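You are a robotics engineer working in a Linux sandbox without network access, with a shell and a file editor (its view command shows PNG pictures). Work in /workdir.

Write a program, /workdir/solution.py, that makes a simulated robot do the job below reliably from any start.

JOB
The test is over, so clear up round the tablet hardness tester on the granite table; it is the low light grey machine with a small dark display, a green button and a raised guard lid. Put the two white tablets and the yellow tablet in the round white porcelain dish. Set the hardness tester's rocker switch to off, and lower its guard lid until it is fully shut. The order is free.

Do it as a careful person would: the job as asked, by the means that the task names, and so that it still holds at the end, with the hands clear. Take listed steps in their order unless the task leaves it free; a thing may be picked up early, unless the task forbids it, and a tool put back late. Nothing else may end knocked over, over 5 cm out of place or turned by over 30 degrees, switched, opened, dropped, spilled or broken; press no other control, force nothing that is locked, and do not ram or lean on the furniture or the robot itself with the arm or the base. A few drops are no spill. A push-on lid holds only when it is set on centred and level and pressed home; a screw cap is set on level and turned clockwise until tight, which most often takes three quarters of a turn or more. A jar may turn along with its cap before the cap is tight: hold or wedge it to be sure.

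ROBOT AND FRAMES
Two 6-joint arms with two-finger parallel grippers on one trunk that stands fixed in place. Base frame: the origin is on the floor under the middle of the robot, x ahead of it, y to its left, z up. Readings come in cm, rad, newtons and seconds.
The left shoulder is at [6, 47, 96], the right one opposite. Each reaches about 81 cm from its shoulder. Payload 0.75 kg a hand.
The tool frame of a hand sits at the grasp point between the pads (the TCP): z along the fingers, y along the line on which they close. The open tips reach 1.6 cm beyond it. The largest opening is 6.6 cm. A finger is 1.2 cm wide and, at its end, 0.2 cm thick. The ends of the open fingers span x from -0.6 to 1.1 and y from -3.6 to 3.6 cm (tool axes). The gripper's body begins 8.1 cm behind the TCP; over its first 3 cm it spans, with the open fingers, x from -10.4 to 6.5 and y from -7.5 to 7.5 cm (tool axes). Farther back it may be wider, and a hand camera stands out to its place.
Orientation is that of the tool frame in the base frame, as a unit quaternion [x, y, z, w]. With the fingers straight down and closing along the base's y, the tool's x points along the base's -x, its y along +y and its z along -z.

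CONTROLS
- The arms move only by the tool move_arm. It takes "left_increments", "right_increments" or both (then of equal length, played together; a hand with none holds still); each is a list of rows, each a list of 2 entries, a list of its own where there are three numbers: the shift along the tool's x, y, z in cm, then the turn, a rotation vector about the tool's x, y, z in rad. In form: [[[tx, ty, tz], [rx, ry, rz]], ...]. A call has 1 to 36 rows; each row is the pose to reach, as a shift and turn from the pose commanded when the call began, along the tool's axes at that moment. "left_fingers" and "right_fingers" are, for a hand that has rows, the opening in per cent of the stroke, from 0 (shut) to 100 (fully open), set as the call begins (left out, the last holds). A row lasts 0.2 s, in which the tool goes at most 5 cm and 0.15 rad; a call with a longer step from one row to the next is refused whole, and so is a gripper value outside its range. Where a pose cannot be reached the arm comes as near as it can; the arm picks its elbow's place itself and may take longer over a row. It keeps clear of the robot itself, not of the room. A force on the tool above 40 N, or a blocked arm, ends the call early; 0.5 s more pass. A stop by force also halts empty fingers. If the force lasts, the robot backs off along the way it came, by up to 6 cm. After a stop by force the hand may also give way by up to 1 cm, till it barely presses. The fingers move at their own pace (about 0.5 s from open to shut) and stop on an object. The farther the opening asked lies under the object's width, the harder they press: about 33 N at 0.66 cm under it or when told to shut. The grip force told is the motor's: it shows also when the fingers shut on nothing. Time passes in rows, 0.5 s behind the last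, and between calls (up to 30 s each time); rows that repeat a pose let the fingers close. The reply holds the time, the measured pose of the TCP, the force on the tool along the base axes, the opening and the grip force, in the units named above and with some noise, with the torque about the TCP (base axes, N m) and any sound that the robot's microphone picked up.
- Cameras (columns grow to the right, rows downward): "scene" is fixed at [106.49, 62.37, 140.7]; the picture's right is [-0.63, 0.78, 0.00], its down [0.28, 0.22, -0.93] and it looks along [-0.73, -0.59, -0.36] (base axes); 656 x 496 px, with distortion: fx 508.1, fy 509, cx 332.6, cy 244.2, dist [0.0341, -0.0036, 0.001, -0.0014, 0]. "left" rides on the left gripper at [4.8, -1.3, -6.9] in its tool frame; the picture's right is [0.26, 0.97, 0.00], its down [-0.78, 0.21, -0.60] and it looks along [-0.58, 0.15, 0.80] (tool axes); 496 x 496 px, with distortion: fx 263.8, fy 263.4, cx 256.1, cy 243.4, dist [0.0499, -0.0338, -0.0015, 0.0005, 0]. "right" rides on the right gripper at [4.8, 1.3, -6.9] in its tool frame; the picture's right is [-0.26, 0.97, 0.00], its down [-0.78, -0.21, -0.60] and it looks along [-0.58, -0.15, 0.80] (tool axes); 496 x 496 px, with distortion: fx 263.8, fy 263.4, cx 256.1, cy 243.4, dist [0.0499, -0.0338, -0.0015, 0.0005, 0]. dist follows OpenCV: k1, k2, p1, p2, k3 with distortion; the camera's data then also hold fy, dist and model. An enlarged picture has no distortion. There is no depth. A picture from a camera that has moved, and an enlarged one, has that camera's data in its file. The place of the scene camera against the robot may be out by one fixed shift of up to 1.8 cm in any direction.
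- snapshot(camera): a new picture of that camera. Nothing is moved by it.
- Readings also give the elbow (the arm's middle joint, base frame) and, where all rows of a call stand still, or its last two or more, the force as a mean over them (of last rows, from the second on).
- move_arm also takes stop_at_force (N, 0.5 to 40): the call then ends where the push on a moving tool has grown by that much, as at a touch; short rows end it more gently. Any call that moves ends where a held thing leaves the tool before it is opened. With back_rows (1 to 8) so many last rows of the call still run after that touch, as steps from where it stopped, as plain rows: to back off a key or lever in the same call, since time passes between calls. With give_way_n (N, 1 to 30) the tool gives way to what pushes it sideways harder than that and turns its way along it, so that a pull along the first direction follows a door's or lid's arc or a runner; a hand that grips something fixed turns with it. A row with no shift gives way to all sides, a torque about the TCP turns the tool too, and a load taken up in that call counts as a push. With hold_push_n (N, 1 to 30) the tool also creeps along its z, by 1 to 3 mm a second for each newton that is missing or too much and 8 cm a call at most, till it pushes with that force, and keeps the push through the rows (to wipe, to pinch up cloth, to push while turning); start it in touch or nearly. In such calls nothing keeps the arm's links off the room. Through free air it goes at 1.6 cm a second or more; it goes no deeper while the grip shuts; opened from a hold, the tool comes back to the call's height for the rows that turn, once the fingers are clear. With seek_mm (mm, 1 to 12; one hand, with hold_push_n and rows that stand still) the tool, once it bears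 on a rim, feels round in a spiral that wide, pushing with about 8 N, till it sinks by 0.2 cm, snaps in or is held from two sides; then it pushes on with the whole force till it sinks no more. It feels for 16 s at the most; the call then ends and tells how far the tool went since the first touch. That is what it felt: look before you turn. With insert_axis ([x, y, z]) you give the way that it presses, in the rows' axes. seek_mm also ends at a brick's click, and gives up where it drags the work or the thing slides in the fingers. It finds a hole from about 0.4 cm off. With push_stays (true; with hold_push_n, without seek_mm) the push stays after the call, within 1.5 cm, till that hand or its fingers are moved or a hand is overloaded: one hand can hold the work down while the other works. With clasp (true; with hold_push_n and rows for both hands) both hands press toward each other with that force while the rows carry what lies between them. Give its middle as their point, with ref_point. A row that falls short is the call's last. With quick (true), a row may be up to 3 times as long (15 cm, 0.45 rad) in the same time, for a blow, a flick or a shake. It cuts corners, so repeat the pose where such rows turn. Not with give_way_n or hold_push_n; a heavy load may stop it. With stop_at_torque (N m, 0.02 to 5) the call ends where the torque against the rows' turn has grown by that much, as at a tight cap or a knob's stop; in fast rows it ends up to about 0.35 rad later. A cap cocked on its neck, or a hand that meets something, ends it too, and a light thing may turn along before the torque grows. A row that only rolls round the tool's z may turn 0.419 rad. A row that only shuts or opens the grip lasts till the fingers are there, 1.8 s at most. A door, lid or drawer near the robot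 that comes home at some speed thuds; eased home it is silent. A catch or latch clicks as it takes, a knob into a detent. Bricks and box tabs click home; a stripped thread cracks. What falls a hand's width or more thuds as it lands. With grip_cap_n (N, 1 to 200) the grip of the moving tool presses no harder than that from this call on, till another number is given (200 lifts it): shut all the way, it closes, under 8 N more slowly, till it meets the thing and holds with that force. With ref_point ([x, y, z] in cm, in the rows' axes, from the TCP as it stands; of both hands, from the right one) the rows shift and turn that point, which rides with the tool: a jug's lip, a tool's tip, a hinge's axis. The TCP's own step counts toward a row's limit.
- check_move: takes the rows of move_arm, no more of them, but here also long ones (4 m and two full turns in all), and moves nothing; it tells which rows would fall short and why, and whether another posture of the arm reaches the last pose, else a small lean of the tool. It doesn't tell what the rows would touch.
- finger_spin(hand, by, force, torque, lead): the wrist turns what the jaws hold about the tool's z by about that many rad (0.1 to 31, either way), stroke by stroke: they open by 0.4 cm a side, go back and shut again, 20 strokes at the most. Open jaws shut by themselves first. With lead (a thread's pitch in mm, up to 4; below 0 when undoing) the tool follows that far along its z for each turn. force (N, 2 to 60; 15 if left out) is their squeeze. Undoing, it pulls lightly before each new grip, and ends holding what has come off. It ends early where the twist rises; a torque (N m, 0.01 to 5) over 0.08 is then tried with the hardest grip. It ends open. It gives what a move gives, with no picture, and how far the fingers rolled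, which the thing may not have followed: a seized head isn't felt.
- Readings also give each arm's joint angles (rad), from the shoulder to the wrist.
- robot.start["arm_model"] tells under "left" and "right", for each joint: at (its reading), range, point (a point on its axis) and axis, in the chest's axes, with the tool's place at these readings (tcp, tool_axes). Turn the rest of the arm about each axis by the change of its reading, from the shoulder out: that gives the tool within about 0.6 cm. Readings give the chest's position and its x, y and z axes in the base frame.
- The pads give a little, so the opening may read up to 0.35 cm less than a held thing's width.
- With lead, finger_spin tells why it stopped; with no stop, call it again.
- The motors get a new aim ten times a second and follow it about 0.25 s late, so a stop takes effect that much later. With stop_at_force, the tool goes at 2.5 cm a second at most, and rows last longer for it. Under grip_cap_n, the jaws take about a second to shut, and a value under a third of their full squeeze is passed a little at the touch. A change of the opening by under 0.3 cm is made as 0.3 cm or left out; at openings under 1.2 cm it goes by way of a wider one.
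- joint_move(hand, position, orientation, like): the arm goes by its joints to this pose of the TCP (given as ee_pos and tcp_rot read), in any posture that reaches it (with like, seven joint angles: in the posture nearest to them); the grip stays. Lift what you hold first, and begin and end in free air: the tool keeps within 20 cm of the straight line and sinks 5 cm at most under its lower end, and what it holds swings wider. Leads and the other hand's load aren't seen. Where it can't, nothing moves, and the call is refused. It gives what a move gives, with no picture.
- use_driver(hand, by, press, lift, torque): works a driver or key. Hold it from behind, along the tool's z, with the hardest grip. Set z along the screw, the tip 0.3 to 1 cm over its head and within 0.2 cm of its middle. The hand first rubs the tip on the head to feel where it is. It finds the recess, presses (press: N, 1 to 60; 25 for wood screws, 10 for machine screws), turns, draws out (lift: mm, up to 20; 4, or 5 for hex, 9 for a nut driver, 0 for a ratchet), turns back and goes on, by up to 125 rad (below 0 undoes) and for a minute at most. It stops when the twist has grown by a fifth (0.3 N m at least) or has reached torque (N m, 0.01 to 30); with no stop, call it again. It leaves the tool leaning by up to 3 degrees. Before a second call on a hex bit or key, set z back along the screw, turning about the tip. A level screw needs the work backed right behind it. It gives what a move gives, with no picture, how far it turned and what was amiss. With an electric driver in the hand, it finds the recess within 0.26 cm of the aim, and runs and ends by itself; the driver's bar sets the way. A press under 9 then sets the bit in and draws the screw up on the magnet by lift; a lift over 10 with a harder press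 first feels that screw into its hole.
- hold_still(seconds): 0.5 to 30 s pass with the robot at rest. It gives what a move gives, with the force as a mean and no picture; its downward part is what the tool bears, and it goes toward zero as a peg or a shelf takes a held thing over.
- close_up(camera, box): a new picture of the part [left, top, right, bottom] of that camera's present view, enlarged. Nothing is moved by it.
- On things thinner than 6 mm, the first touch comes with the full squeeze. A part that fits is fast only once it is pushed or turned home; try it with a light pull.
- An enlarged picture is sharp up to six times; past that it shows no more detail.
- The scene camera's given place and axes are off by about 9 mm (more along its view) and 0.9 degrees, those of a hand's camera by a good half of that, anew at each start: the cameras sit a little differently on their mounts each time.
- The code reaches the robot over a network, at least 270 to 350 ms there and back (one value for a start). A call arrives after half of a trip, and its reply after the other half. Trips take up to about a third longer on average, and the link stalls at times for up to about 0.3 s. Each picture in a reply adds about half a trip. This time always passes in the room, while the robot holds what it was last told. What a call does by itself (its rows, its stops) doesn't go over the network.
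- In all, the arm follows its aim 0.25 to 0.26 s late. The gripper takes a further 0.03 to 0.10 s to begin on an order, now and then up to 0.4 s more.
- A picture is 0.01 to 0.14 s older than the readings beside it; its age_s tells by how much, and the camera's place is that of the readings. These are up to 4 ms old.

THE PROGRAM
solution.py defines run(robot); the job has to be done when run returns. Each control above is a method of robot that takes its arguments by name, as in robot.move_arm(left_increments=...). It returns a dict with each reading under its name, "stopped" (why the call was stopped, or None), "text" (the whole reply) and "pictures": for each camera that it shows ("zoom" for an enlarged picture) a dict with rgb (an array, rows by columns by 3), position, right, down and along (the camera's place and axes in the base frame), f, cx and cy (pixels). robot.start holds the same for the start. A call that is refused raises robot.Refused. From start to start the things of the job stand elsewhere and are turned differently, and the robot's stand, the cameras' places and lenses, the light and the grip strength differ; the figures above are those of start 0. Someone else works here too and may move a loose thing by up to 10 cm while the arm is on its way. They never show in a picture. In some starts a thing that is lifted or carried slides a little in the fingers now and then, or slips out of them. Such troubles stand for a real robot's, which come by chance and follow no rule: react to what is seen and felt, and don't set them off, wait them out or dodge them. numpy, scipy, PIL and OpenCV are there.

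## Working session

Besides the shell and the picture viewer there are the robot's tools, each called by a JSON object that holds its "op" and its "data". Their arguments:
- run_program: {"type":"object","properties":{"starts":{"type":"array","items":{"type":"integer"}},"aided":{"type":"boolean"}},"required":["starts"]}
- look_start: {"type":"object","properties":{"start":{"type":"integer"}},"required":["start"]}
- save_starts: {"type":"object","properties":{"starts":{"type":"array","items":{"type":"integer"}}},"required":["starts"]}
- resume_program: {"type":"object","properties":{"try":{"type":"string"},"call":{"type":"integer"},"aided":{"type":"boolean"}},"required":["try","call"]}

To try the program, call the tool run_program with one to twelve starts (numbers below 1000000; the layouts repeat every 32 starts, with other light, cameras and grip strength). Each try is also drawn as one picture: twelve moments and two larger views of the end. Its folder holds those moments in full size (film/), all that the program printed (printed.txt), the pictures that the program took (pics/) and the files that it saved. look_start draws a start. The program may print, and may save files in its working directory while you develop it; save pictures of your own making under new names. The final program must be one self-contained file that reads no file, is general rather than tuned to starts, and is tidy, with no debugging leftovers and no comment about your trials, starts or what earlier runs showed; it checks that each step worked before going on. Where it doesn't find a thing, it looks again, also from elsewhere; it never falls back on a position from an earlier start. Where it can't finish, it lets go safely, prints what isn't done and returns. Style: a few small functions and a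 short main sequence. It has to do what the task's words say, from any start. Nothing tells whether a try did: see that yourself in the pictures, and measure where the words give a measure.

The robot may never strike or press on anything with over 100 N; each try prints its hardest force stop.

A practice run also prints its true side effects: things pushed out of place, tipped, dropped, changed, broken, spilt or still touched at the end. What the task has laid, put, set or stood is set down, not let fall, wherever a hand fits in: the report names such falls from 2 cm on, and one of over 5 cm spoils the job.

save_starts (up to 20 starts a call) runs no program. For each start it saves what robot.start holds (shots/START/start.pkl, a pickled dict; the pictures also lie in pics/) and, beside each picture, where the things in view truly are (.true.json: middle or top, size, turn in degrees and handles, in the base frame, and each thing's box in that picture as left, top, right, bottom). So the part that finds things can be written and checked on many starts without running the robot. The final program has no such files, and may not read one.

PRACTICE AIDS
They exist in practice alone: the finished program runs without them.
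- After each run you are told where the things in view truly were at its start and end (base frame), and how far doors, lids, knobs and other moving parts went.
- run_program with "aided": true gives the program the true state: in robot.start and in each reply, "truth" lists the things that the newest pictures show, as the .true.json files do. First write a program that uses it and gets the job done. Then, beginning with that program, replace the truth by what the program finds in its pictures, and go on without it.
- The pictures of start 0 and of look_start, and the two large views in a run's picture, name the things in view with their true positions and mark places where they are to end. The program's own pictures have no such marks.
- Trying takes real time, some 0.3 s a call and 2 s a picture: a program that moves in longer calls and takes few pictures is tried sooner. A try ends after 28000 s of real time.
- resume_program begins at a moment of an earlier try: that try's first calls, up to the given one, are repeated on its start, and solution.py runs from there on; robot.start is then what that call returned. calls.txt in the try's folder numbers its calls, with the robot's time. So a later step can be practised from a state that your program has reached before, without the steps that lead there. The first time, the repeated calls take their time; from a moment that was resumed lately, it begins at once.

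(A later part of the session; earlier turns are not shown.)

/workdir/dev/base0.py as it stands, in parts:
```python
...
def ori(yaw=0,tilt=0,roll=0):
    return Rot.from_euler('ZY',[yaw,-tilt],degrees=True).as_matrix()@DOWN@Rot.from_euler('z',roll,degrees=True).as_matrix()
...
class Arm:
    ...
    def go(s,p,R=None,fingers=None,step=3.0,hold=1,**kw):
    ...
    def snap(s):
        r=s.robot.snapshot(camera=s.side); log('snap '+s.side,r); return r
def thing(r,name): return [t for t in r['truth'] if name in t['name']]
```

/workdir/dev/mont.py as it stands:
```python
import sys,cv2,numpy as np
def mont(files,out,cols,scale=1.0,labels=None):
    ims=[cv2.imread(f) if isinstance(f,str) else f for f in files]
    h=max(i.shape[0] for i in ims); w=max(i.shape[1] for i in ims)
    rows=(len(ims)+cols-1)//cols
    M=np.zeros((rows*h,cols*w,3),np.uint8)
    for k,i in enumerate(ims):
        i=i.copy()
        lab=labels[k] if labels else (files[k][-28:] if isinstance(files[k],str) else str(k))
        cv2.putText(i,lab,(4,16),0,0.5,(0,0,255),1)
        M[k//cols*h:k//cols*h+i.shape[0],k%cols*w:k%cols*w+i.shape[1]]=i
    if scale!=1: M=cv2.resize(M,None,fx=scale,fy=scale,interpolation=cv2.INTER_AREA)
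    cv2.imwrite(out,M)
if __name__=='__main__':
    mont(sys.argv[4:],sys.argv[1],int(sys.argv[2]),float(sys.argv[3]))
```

View /workdir/dev/m0.png

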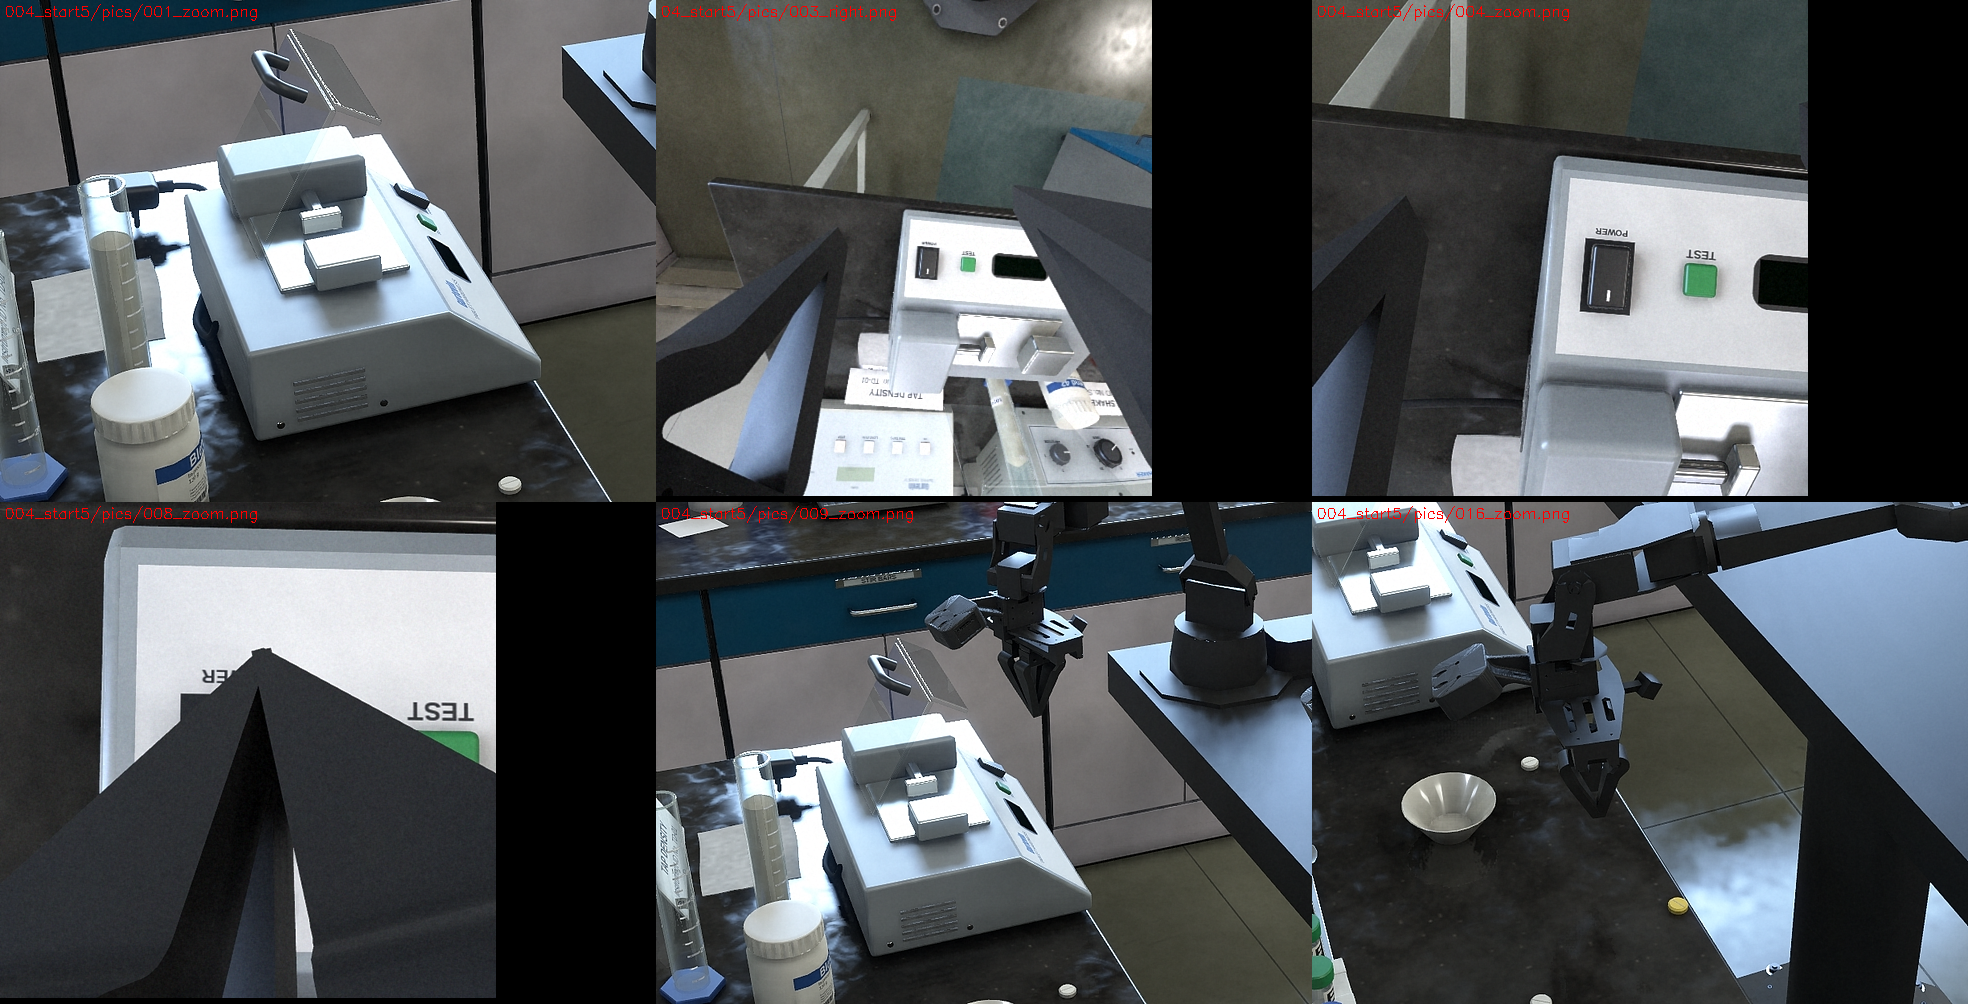

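View /workdir/runs/004_start5/film.png

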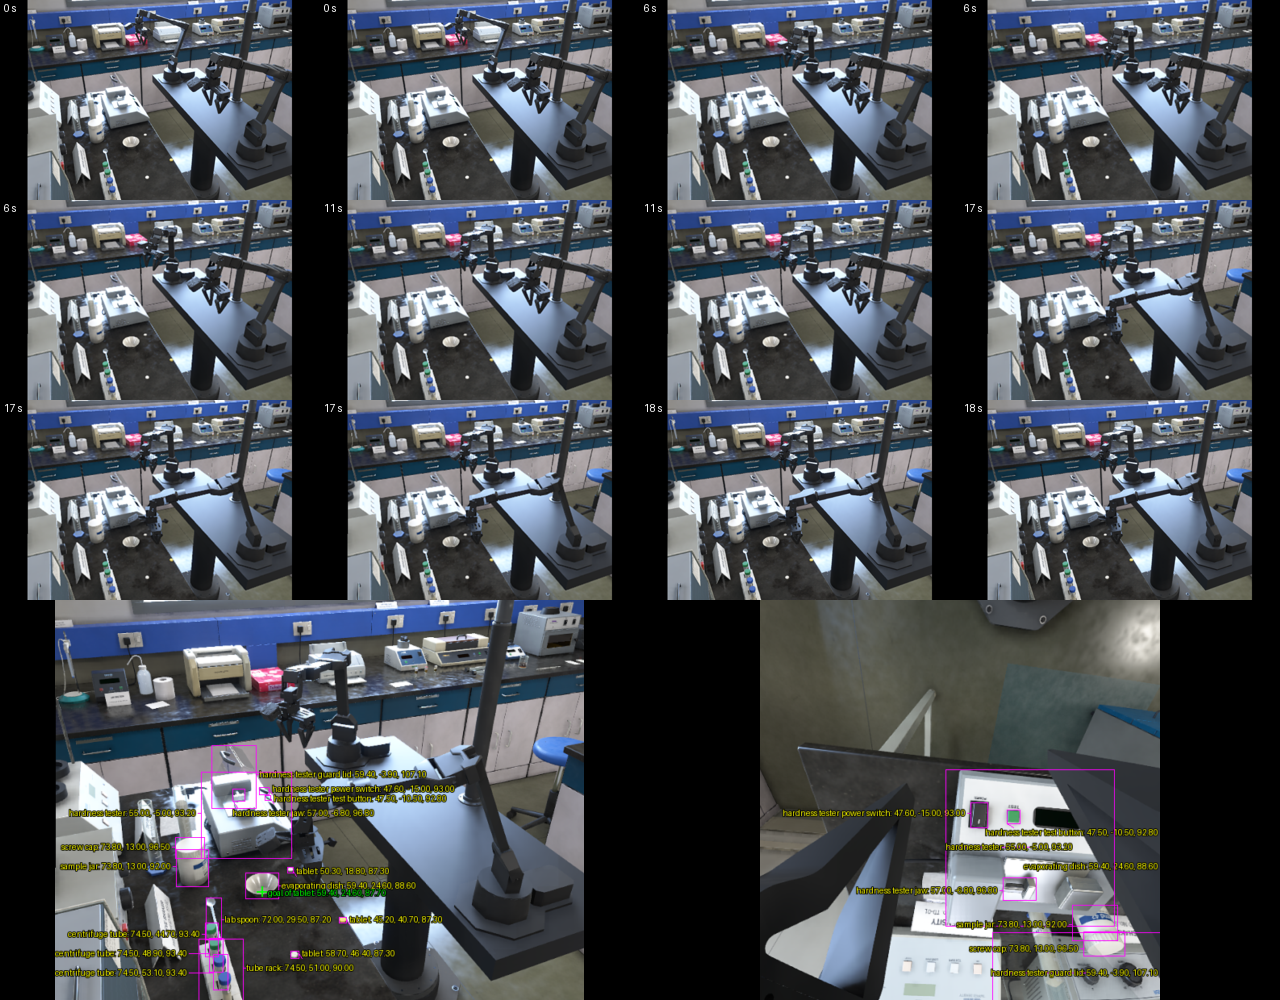

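```bash
cd /workdir && cat > dev/e2.py <<'E'
def run(robot):
    L,Rr=Arm(robot,'left'),Arm(robot,'right')
    sw=np.array(thing(robot.start,'switch')[0]['centre'])
    Rr.snap()
    Rr.go([30,-22,118],ori(20,0)); Rr.snap()
    for off,o in [([-10,8,12],(10,0,0)),([-14,8,6],(10,15,0)),([-6,6,10],(35,0,0)),([-8,6,10],(35,25,0)),([-10,8,12],(35,0,30)),([-10,6,10],(0,10,0)),([-12,8,20],(20,10,0)),([-12,8,20],(20,45,0))]:
        Rr.go(sw+off,ori(*o)); r=Rr.snap()
    for t in r['truth']: print(t)
    Rr.go([30,-40,116],ori(0,0))
    L.go([38,36,118],ori(-15,0)); r=L.snap()
    for t in r['truth']: print(t)
    for p,o in [([45,33,110],(-15,0,0)),([45,33,102],(-15,0,0)),([45,25,104],(-15,0,0)),([45,42,104],(-15,0,0)),([52,33,106],(-15,0,0)),([40,33,102],(-15,20,0)),([48,33,106],(-15,0,40)),([48,33,106],(-15,-15,0))]:
        L.go(p,ori(*o)); r=L.snap()
    for t in r['truth']: print(t)
E
sed -i 's/^        print(s.side,.go.*$/        if VERB: &/; s/if VERB:  *print/if VERB: print/; s/^LOG=\[\]/LOG=[]; VERB=0/' dev/base0.py
cat dev/base0.py dev/e2.py > solution.py; python3 -m py_compile solution.py
```

```text
(no output)
```

{"op": "run_program", "data": {"starts": [3,12], "aided": true}}

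```text
start 3: the program ran to its end; ended at 48 s after 38 calls; force stops 0; side effects: none; picture: runs/005_start3/film.png
truly, at the start (base frame, cm): tablet middle [56.8, 24.9, 87.3], turned -162.0 degrees; evaporating dish middle [52.0, 15.8, 88.6], turned -113.0 degrees; tablet middle [60.9, 24.4, 87.3], turned 126.0 degrees; tablet middle [50.4, 34.1, 87.3], turned -17.0 degrees; hardness tester power switch middle [47.6, -15.0, 93.0], turned to 7.0 degrees (shut -7.0, open 7.0); hardness tester guard lid middle [59.4, -3.9, 107.1], turned to 59.7 degrees (shut 0.0, open 100.0)
truly, at the end (base frame, cm): tablet middle [56.8, 24.9, 87.3], turned -162.0 degrees; evaporating dish middle [52.0, 15.8, 88.6], turned -113.0 degrees; tablet middle [60.9, 24.4, 87.3], turned 126.0 degrees; tablet middle [50.4, 34.1, 87.3], turned -17.0 degrees; hardness tester power switch middle [47.6, -15.0, 93.0], turned to 7.0 degrees (shut -7.0, open 7.0); hardness tester guard lid middle [59.4, -3.9, 107.1], turned to 59.7 degrees (shut 0.0, open 100.0); lab spoon middle [72.0, 29.5, 87.2], turned -92.0 degrees; centrifuge tube middle [74.5, 44.7, 93.4], turned -87.0 degrees; centrifuge tube middle [74.5, 48.9, 93.4], turned -92.0 degrees; screw cap middle [73.8, 13.0, 96.5], turned -97.0 degrees; tube rack middle [74.5, 51.0, 90.0], turned -90.0 degrees; sample jar middle [73.8, 13.0, 92.0], turned -97.0 degrees; centrifuge tube middle [74.5, 57.3, 93.4], turned -93.0 degrees; tent sign middle [83.4, 28.5, 89.6], turned -90.0 degrees; hardness tester test button middle [47.5, -10.5, 92.8], slid to -0.0 (shut 0.0, open 0.2); hardness tester jaw middle [57.0, -6.8, 96.8], slid to 0.0 (shut 0.0, open 4.0)
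truly, parts that move: hardness tester power switch turns from -7 (shut) to 7 (open) degrees: 7 at the start, 7 to 7 on the way, 7 at the end; hardness tester guard lid turns from 0 (shut) to 100 (open) degrees: 59.7 at the start, 59.7 to 59.7 on the way, 59.7 at the end; hardness tester test button slides from 0 (shut) to 2 (open) mm: -0 at the start, -0 to -0 on the way, -0 at the end; hardness tester jaw slides from 0 (shut) to 40 (open) mm: 0 at the start, 0 to 0 on the way, 0 at the end; sieve shaker timer knob turns from 0 (shut) to 240 (open) degrees: 0 at the start, 0 to 0 on the way, 0 at the end
en': [0.0, 0.2]}
{'name': 'centrifuge tube', 'centre': [74.5, 44.7, 93.4], 'size': [2.1, 2.0, 11.8], 'yaw': -87.0, 'tilt': 0, 'foot_top_z': [87.5, 99.3]}
{'name': 'tablet', 'centre': [56.8, 24.9, 87.3], 'size': [1.6, 1.6, 0.6], 'yaw': -162.0, 'tilt': 0, 'foot_top_z': [87.0, 87.6]}
{'name': 'evaporating dish', 'centre': [52.0, 15.8, 88.6], 'size': [8.0, 8.0, 3.2], 'yaw': -113.0, 'tilt': 0, 'foot_top_z': [87.0, 90.2]}
{'name': 'tablet', 'centre': [60.9, 24.4, 87.3], 'size': [1.6, 1.6, 0.6], 'yaw': 126.0, 'tilt': 0, 'foot_top_z': [87.0, 87.6]}
{'name': 'tablet', 'centre': [50.4, 34.1, 87.3], 'size': [1.6, 1.6, 0.6], 'yaw': -17.0, 'tilt': 0, 'foot_top_z': [87.0, 87.6]}
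{'name': 'hardness tester power switch', 'centre': [47.6, -15.0, 93.0], 'handles': [[47.3, -15.0, 93.4]], 'moves': 'turns', 'axis': [0.0, 1.0, 0.0], 'pivot': [47.6, -15.0, 93.0], 'now': 7.0, 'shut_open': [-7.0, 7.0]}
{'name': 'hardness tester guard lid', 'centre': [59.4, -3.9, 107.1], 'handles': [[60.6, -5.0, 111.1]], 'moves': 'turns', 'axis': [0.0, 1.0, 0.0], 'pivot': [63.7, -5.0, 100.0], 'now': 59.7, 'shut_open': [0.0, 100.0]}
{'name': 'lab spoon', 'centre': [72.0, 29.5, 87.2], 'size': [15.1, 2.2, 0.4], 'yaw': -92.0, 'tilt': 0, 'foot_top_z': [87.0, 87.4]}
{'name': 'centrifuge tube', 'centre': [74.5, 44.7, 93.4], 'size': [2.1, 2.0, 11.8], 'yaw': -87.0, 'tilt': 0, 'foot_top_z': [87.5, 99.3]}
{'name': 'centrifuge tube', 'centre': [74.5, 48.9, 93.4], 'size': [2.1, 2.0, 11.8], 'yaw': -92.0, 'tilt': 0, 'foot_top_z': [87.5, 99.3]}
{'name': 'screw cap', 'centre': [73.8, 13.0, 96.5], 'size': [6.7, 6.7, 1.7], 'yaw': -97.0, 'tilt': 0, 'foot_top_z': [95.6, 97.3]}
{'name': 'centrifuge tube', 'centre': [74.5, 53.1, 93.4], 'size': [2.1, 2.0, 11.8], 'yaw': -98.0, 'tilt': 0, 'foot_top_z': [87.5, 99.3]}
{'name': 'tube rack', 'centre': [74.5, 51.0, 90.0], 'size': [17.6, 5.0, 6.0], 'yaw': -90.0, 'tilt': 0, 'foot_top_z': [87.0, 93.0]}
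{'name': 'sample jar', 'centre': [73.8, 13.0, 92.0], 'size': [6.8, 6.8, 10.0], 'yaw': -97.0, 'tilt': 0, 'foot_top_z': [87.0, 97.0]}
{'name': 'centrifuge tube', 'centre': [74.5, 57.3, 93.4], 'size': [2.1, 2.0, 11.8], 'yaw': -93.0, 'tilt': 0, 'foot_top_z': [87.5, 99.3]}
{'name': 'tent sign', 'centre': [83.4, 28.5, 89.6], 'size': [20.5, 5.7, 5.2], 'yaw': -90.0, 'tilt': 0, 'foot_top_z': [87.0, 92.2]}
{'name': 'hardness tester test button', 'centre': [47.5, -10.5, 92.8], 'handles': [[47.4, -10.5, 93.0]], 'moves': 'slides', 'axis': [0.65, 0.0, -0.76], 'now': -0.0, 'shut_open': [0.0, 0.2]}

start 12: the program ran to its end; ended at 50 s after 38 calls; force stops 0; side effects: none; picture: runs/005_start12/film.png
truly, at the start (base frame, cm): tablet middle [66.5, 25.9, 87.3], turned 0.0 degrees; evaporating dish middle [59.0, 14.8, 88.6], turned 120.0 degrees; tablet middle [53.4, 38.1, 87.3], turned 79.0 degrees; tablet middle [56.5, 42.2, 87.3], turned 168.0 degrees; hardness tester power switch middle [52.6, -20.0, 93.0], turned to 7.0 degrees (shut -7.0, open 7.0); hardness tester guard lid middle [64.4, -8.9, 107.1], turned to 59.7 degrees (shut 0.0, open 100.0); hardness tester test button middle [52.5, -15.5, 92.8], slid to -0.0 (shut 0.0, open 0.2)
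truly, at the end (base frame, cm): tablet middle [66.5, 25.9, 87.3], turned 0.0 degrees; evaporating dish middle [59.0, 14.8, 88.6], turned 120.0 degrees; tablet middle [53.4, 38.1, 87.3], turned 79.0 degrees; tablet middle [56.5, 42.2, 87.3], turned 168.0 degrees; hardness tester power switch middle [52.6, -20.0, 93.0], turned to 7.0 degrees (shut -7.0, open 7.0); hardness tester guard lid middle [64.4, -8.9, 107.1], turned to 59.7 degrees (shut 0.0, open 100.0); centrifuge tube middle [79.5, 39.7, 93.4], turned -87.0 degrees; centrifuge tube middle [79.5, 43.9, 93.4], turned -92.0 degrees; lab spoon middle [77.0, 24.5, 87.2], turned -92.0 degrees; centrifuge tube middle [79.5, 48.1, 93.4], turned -98.0 degrees; tube rack middle [79.5, 46.0, 90.0], turned -90.0 degrees; centrifuge tube middle [79.5, 52.3, 93.4], turned -93.0 degrees; screw cap middle [78.8, 8.0, 96.5], turned -97.0 degrees; sample jar middle [78.8, 8.0, 92.0], turned -97.0 degrees; tent sign middle [88.4, 23.5, 89.6], turned -90.0 degrees
truly, parts that move: hardness tester power switch turns from -7 (shut) to 7 (open) degrees: 7 at the start, 7 to 7 on the way, 7 at the end; hardness tester guard lid turns from 0 (shut) to 100 (open) degrees: 59.7 at the start, 59.7 to 59.7 on the way, 59.7 at the end; hardness tester test button slides from 0 (shut) to 2 (open) mm: -0 at the start, -0 to -0 on the way, -0 at the end; hardness tester jaw slides from 0 (shut) to 40 (open) mm: 0 at the start, 0 to 0 on the way, 0 at the end; blue pedestal top drawer slides from 0 (shut) to 400 (open) mm: 0 at the start, 0 to 0 on the way, 0 at the end
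button', 'centre': [52.5, -15.5, 92.8], 'handles': [[52.4, -15.5, 93.0]], 'moves': 'slides', 'axis': [0.65, 0.0, -0.76], 'now': -0.0, 'shut_open': [0.0, 0.2]}
{'name': 'tablet', 'centre': [66.5, 25.9, 87.3], 'size': [1.6, 1.6, 0.6], 'yaw': 0.0, 'tilt': 0, 'foot_top_z': [87.0, 87.6]}
{'name': 'evaporating dish', 'centre': [59.0, 14.8, 88.6], 'size': [8.0, 8.0, 3.2], 'yaw': 120.0, 'tilt': 0, 'foot_top_z': [87.0, 90.2]}
{'name': 'tablet', 'centre': [53.4, 38.1, 87.3], 'size': [1.6, 1.6, 0.6], 'yaw': 79.0, 'tilt': 0, 'foot_top_z': [87.0, 87.6]}
{'name': 'tablet', 'centre': [56.5, 42.2, 87.3], 'size': [1.6, 1.6, 0.6], 'yaw': 168.0, 'tilt': 0, 'foot_top_z': [87.0, 87.6]}
{'name': 'hardness tester power switch', 'centre': [52.6, -20.0, 93.0], 'handles': [[52.3, -20.0, 93.4]], 'moves': 'turns', 'axis': [0.0, 1.0, 0.0], 'pivot': [52.6, -20.0, 93.0], 'now': 7.0, 'shut_open': [-7.0, 7.0]}
{'name': 'hardness tester guard lid', 'centre': [64.4, -8.9, 107.1], 'handles': [[65.6, -10.0, 111.1]], 'moves': 'turns', 'axis': [0.0, 1.0, 0.0], 'pivot': [68.7, -10.0, 100.0], 'now': 59.7, 'shut_open': [0.0, 100.0]}
{'name': 'centrifuge tube', 'centre': [79.5, 39.7, 93.4], 'size': [2.1, 2.0, 11.8], 'yaw': -87.0, 'tilt': 0, 'foot_top_z': [87.5, 99.3]}
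{'name': 'centrifuge tube', 'centre': [79.5, 43.9, 93.4], 'size': [2.1, 2.0, 11.8], 'yaw': -92.0, 'tilt': 0, 'foot_top_z': [87.5, 99.3]}
{'name': 'lab spoon', 'centre': [77.0, 24.5, 87.2], 'size': [15.1, 2.2, 0.4], 'yaw': -92.0, 'tilt': 0, 'foot_top_z': [87.0, 87.4]}
{'name': 'centrifuge tube', 'centre': [79.5, 48.1, 93.4], 'size': [2.1, 2.0, 11.8], 'yaw': -98.0, 'tilt': 0, 'foot_top_z': [87.5, 99.3]}
{'name': 'tube rack', 'centre': [79.5, 46.0, 90.0], 'size': [17.6, 5.0, 6.0], 'yaw': -90.0, 'tilt': 0, 'foot_top_z': [87.0, 93.0]}
{'name': 'centrifuge tube', 'centre': [79.5, 52.3, 93.4], 'size': [2.1, 2.0, 11.8], 'yaw': -93.0, 'tilt': 0, 'foot_top_z': [87.5, 99.3]}
{'name': 'hardness tester test button', 'centre': [52.5, -15.5, 92.8], 'handles': [[52.4, -15.5, 93.0]], 'moves': 'slides', 'axis': [0.65, 0.0, -0.76], 'now': -0.0, 'shut_open': [0.0, 0.2]}
{'name': 'screw cap', 'centre': [78.8, 8.0, 96.5], 'size': [6.7, 6.7, 1.7], 'yaw': -97.0, 'tilt': 0, 'foot_top_z': [95.6, 97.3]}
{'name': 'sample jar', 'centre': [78.8, 8.0, 92.0], 'size': [6.8, 6.8, 10.0], 'yaw': -97.0, 'tilt': 0, 'foot_top_z': [87.0, 97.0]}
{'name': 'tent sign', 'centre': [88.4, 23.5, 89.6], 'size': [20.5, 5.7, 5.2], 'yaw': -90.0, 'tilt': 0, 'foot_top_z': [87.0, 92.2]}
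```

```bash
cd /workdir && grep -h "'hardness tester'" runs/005_start3/printed.txt | head -1; ls runs/005_start3/pics/*.png | wc -l; python3 dev/mont.py dev/m0.png 4 1 $(ls runs/005_start3/pics/*_right.png | tail -10) $(ls runs/005_start3/pics/*_left.png | tail -9 | head -2);  python3 dev/mont.py dev/m1.png 4 1 $(ls runs/005_start12/pics/*_left.png | tail -8)
```

```text
{'name': 'hardness tester', 'centre': [55.0, -5.0, 93.2], 'size': [26.0, 22.0, 12.5], 'yaw': -90.0, 'tilt': 0, 'foot_top_z': [87.0, 99.5]}
22
```

View /workdir/dev/m0.png

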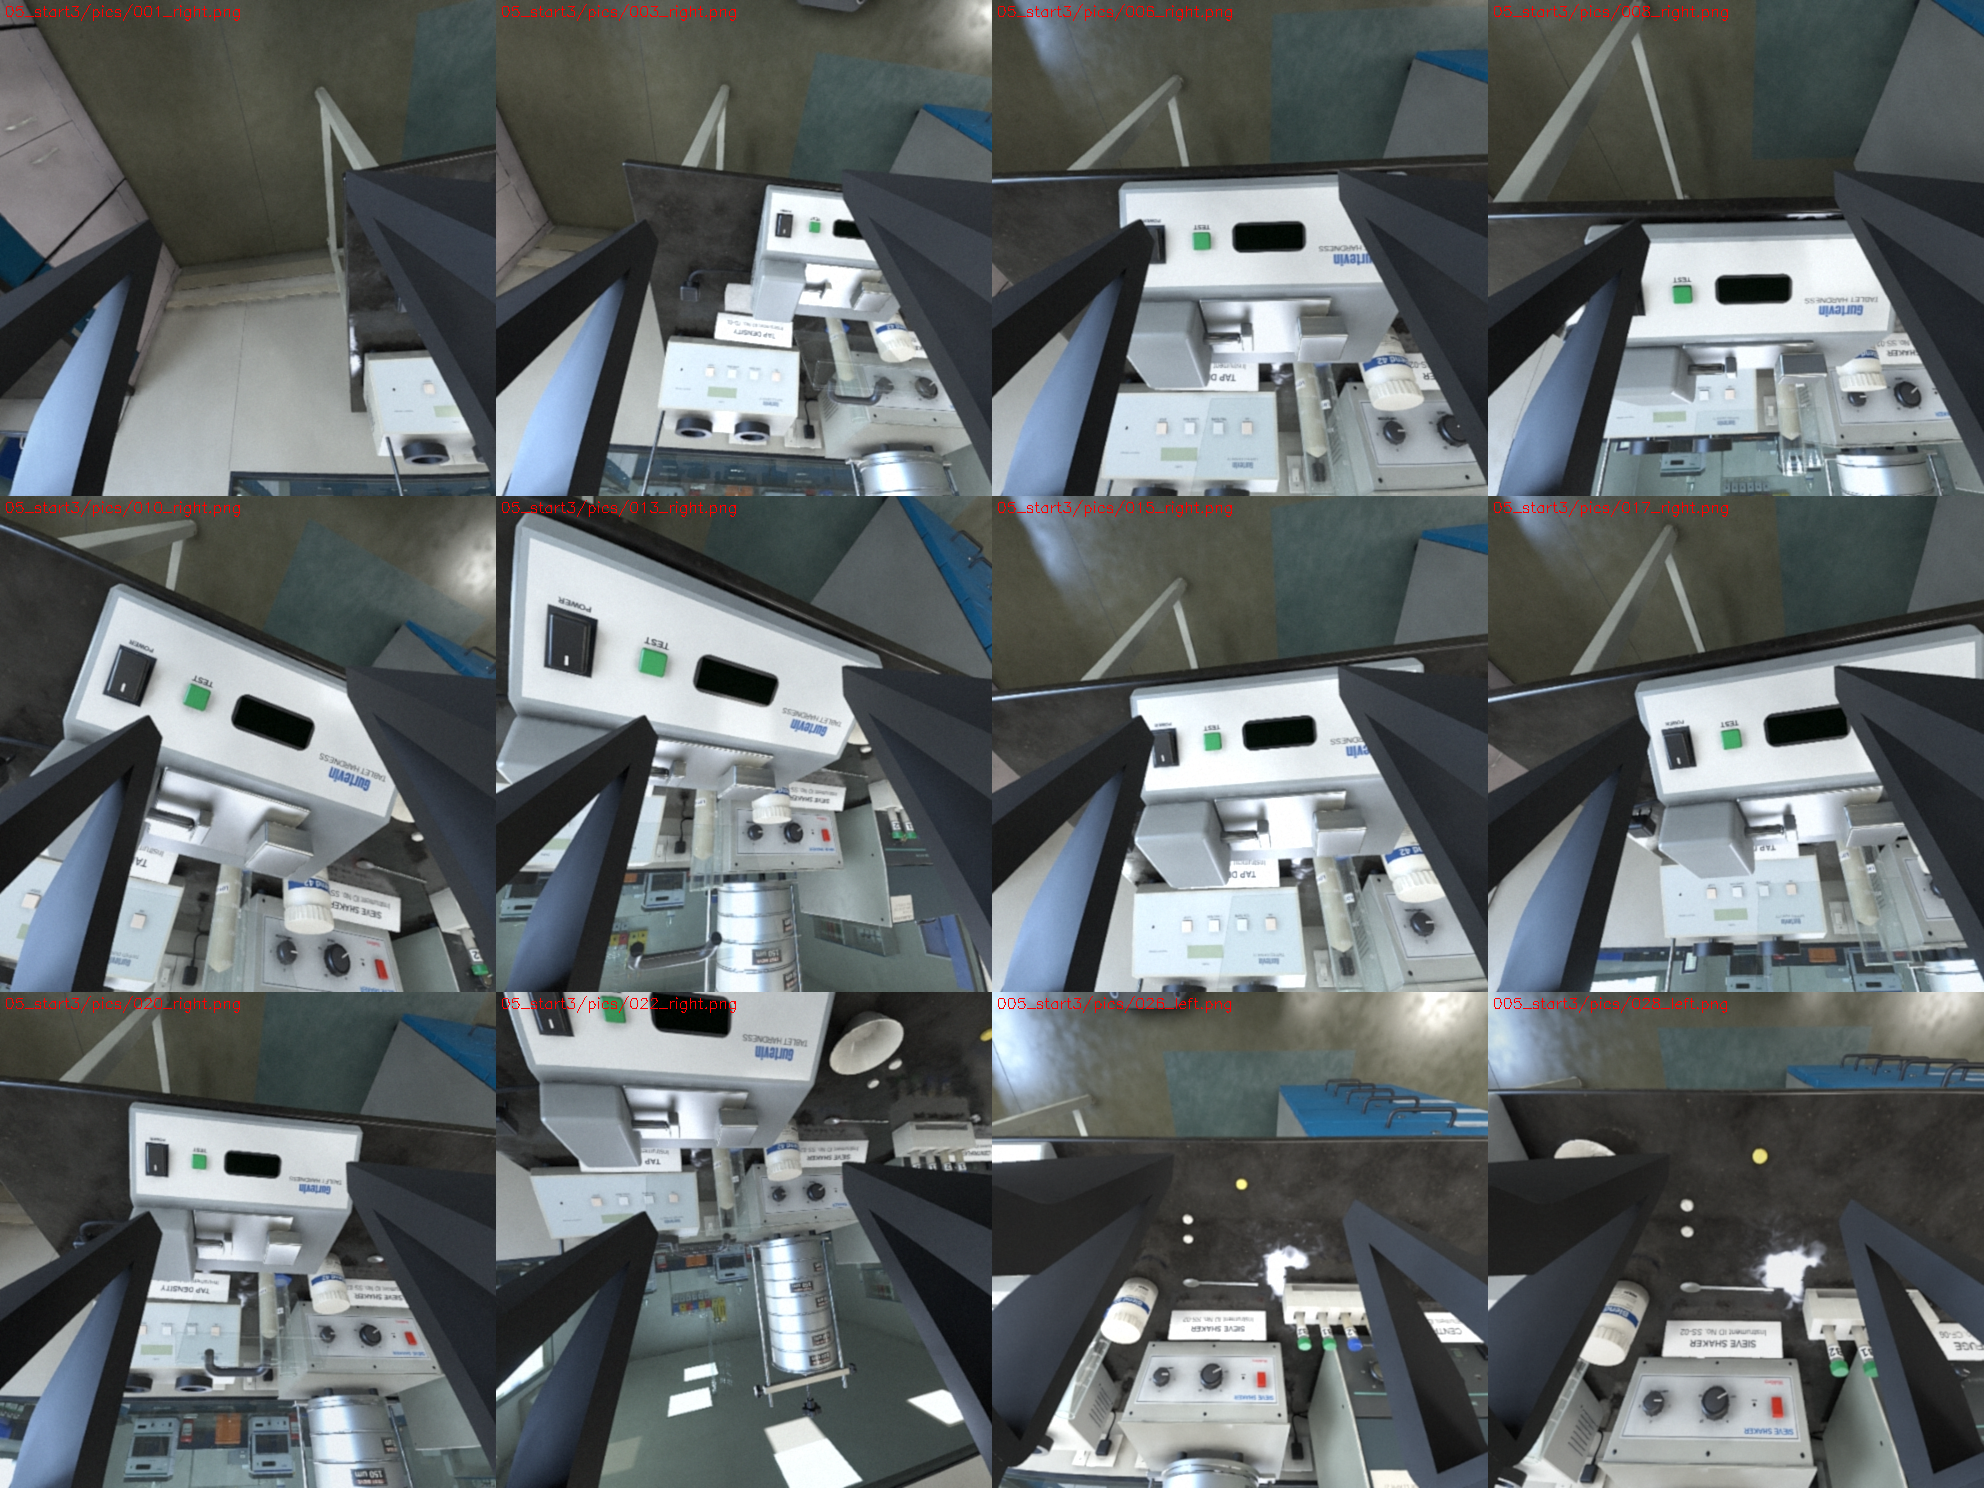

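View /workdir/dev/m1.png

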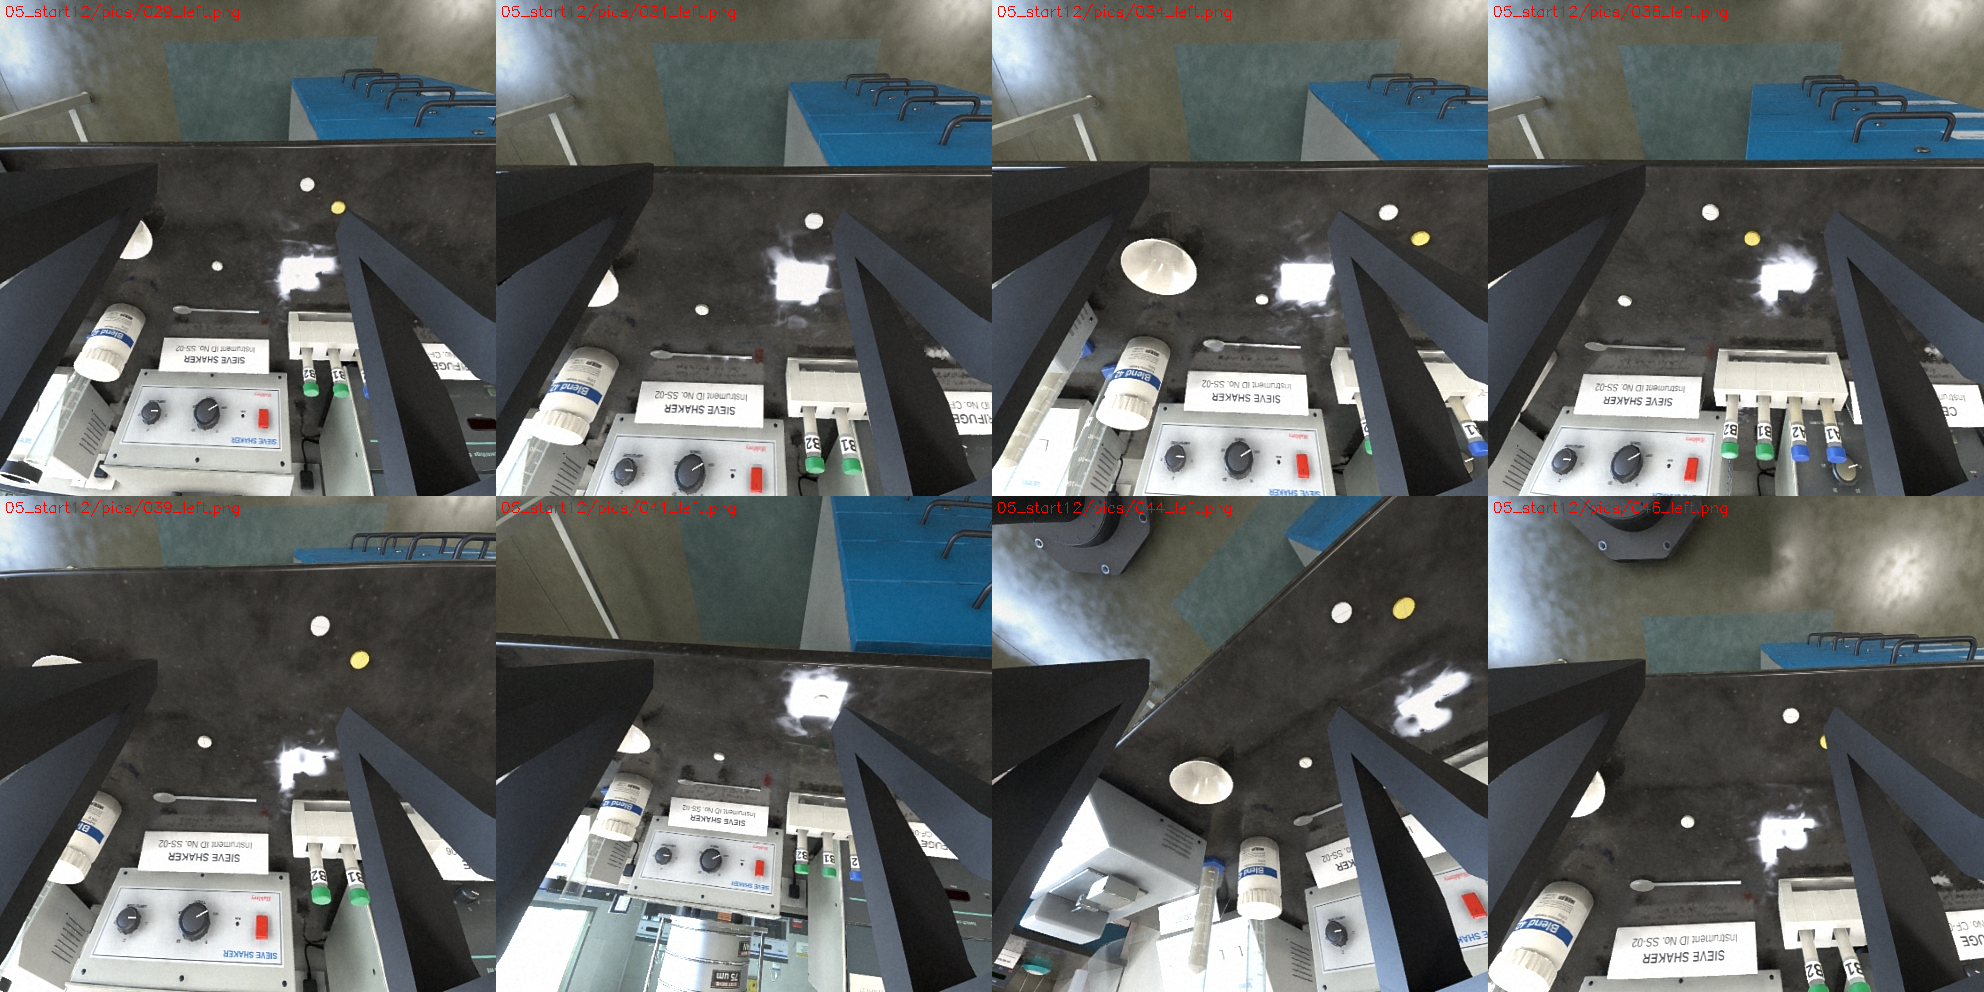

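```bash
cd /workdir && cat > dev/util.py <<'E'
import json,cv2,numpy as np,glob,pickle
from scipy.spatial.transform import Rotation as Rot
def loadpic(f):
    f=f[:-4] if f.endswith('.png') else f
    p=json.load(open(f+'.json')); p={k:(np.array(v,float) if isinstance(v,list) else v) for k,v in p.items()}
    p['rgb']=cv2.imread(f+'.png')[...,::-1].copy(); p['file']=f
    return p
def KD(p):
    return np.array([[p['f'],0,p['cx']],[0,p.get('fy',p['f']),p['cy']],[0,0,1.]]),np.array(p.get('dist',np.zeros(5)),float)
def camR(p): return Rot.from_matrix(np.stack([p['right'],p['down'],p['along']],1)).as_matrix()
def proj(p,X,R=None,c=None):
    R=camR(p) if R is None else R; c=p['position'] if c is None else c
    K,D=KD(p); Y=(np.asarray(X,float).reshape(-1,3)-c)@R
    return cv2.projectPoints(Y,np.zeros(3),np.zeros(3),K,D)[0].reshape(-1,2)
E
cat > dev/t1.py <<'E'
from util import *
from mont import mont
a=np.arctan2(6,7); U=np.array([0,1.,0]); V=np.array([np.cos(a),0,np.sin(a)]); O=np.array([47.6,-5,92.65])
out=[]
for f in ['013','010','020']:
    p=loadpic(f'../runs/005_start3/pics/{f}_right')
    u,v=np.meshgrid(np.arange(-16,16,1/40),np.arange(-7,7,1/40))
    m=proj(p,O+u[...,None]*U+v[...,None]*V).reshape(u.shape+(2,)).astype(np.float32)
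    im=cv2.remap(p['rgb'][...,::-1],m,None,cv2.INTER_CUBIC)
    for k in range(-15,16): cv2.line(im,((k+16)*40,0),((k+16)*40,12+12*(k%5==0)),(0,0,255))
    for k in range(-6,7): cv2.line(im,(0,(k+7)*40),(12+12*(k%5==0),(k+7)*40),(0,0,255))
    out.append(im)
mont(out,'m0.png',1,0.8)
E
cd dev && python3 t1.py
```

```text
(no output)
```

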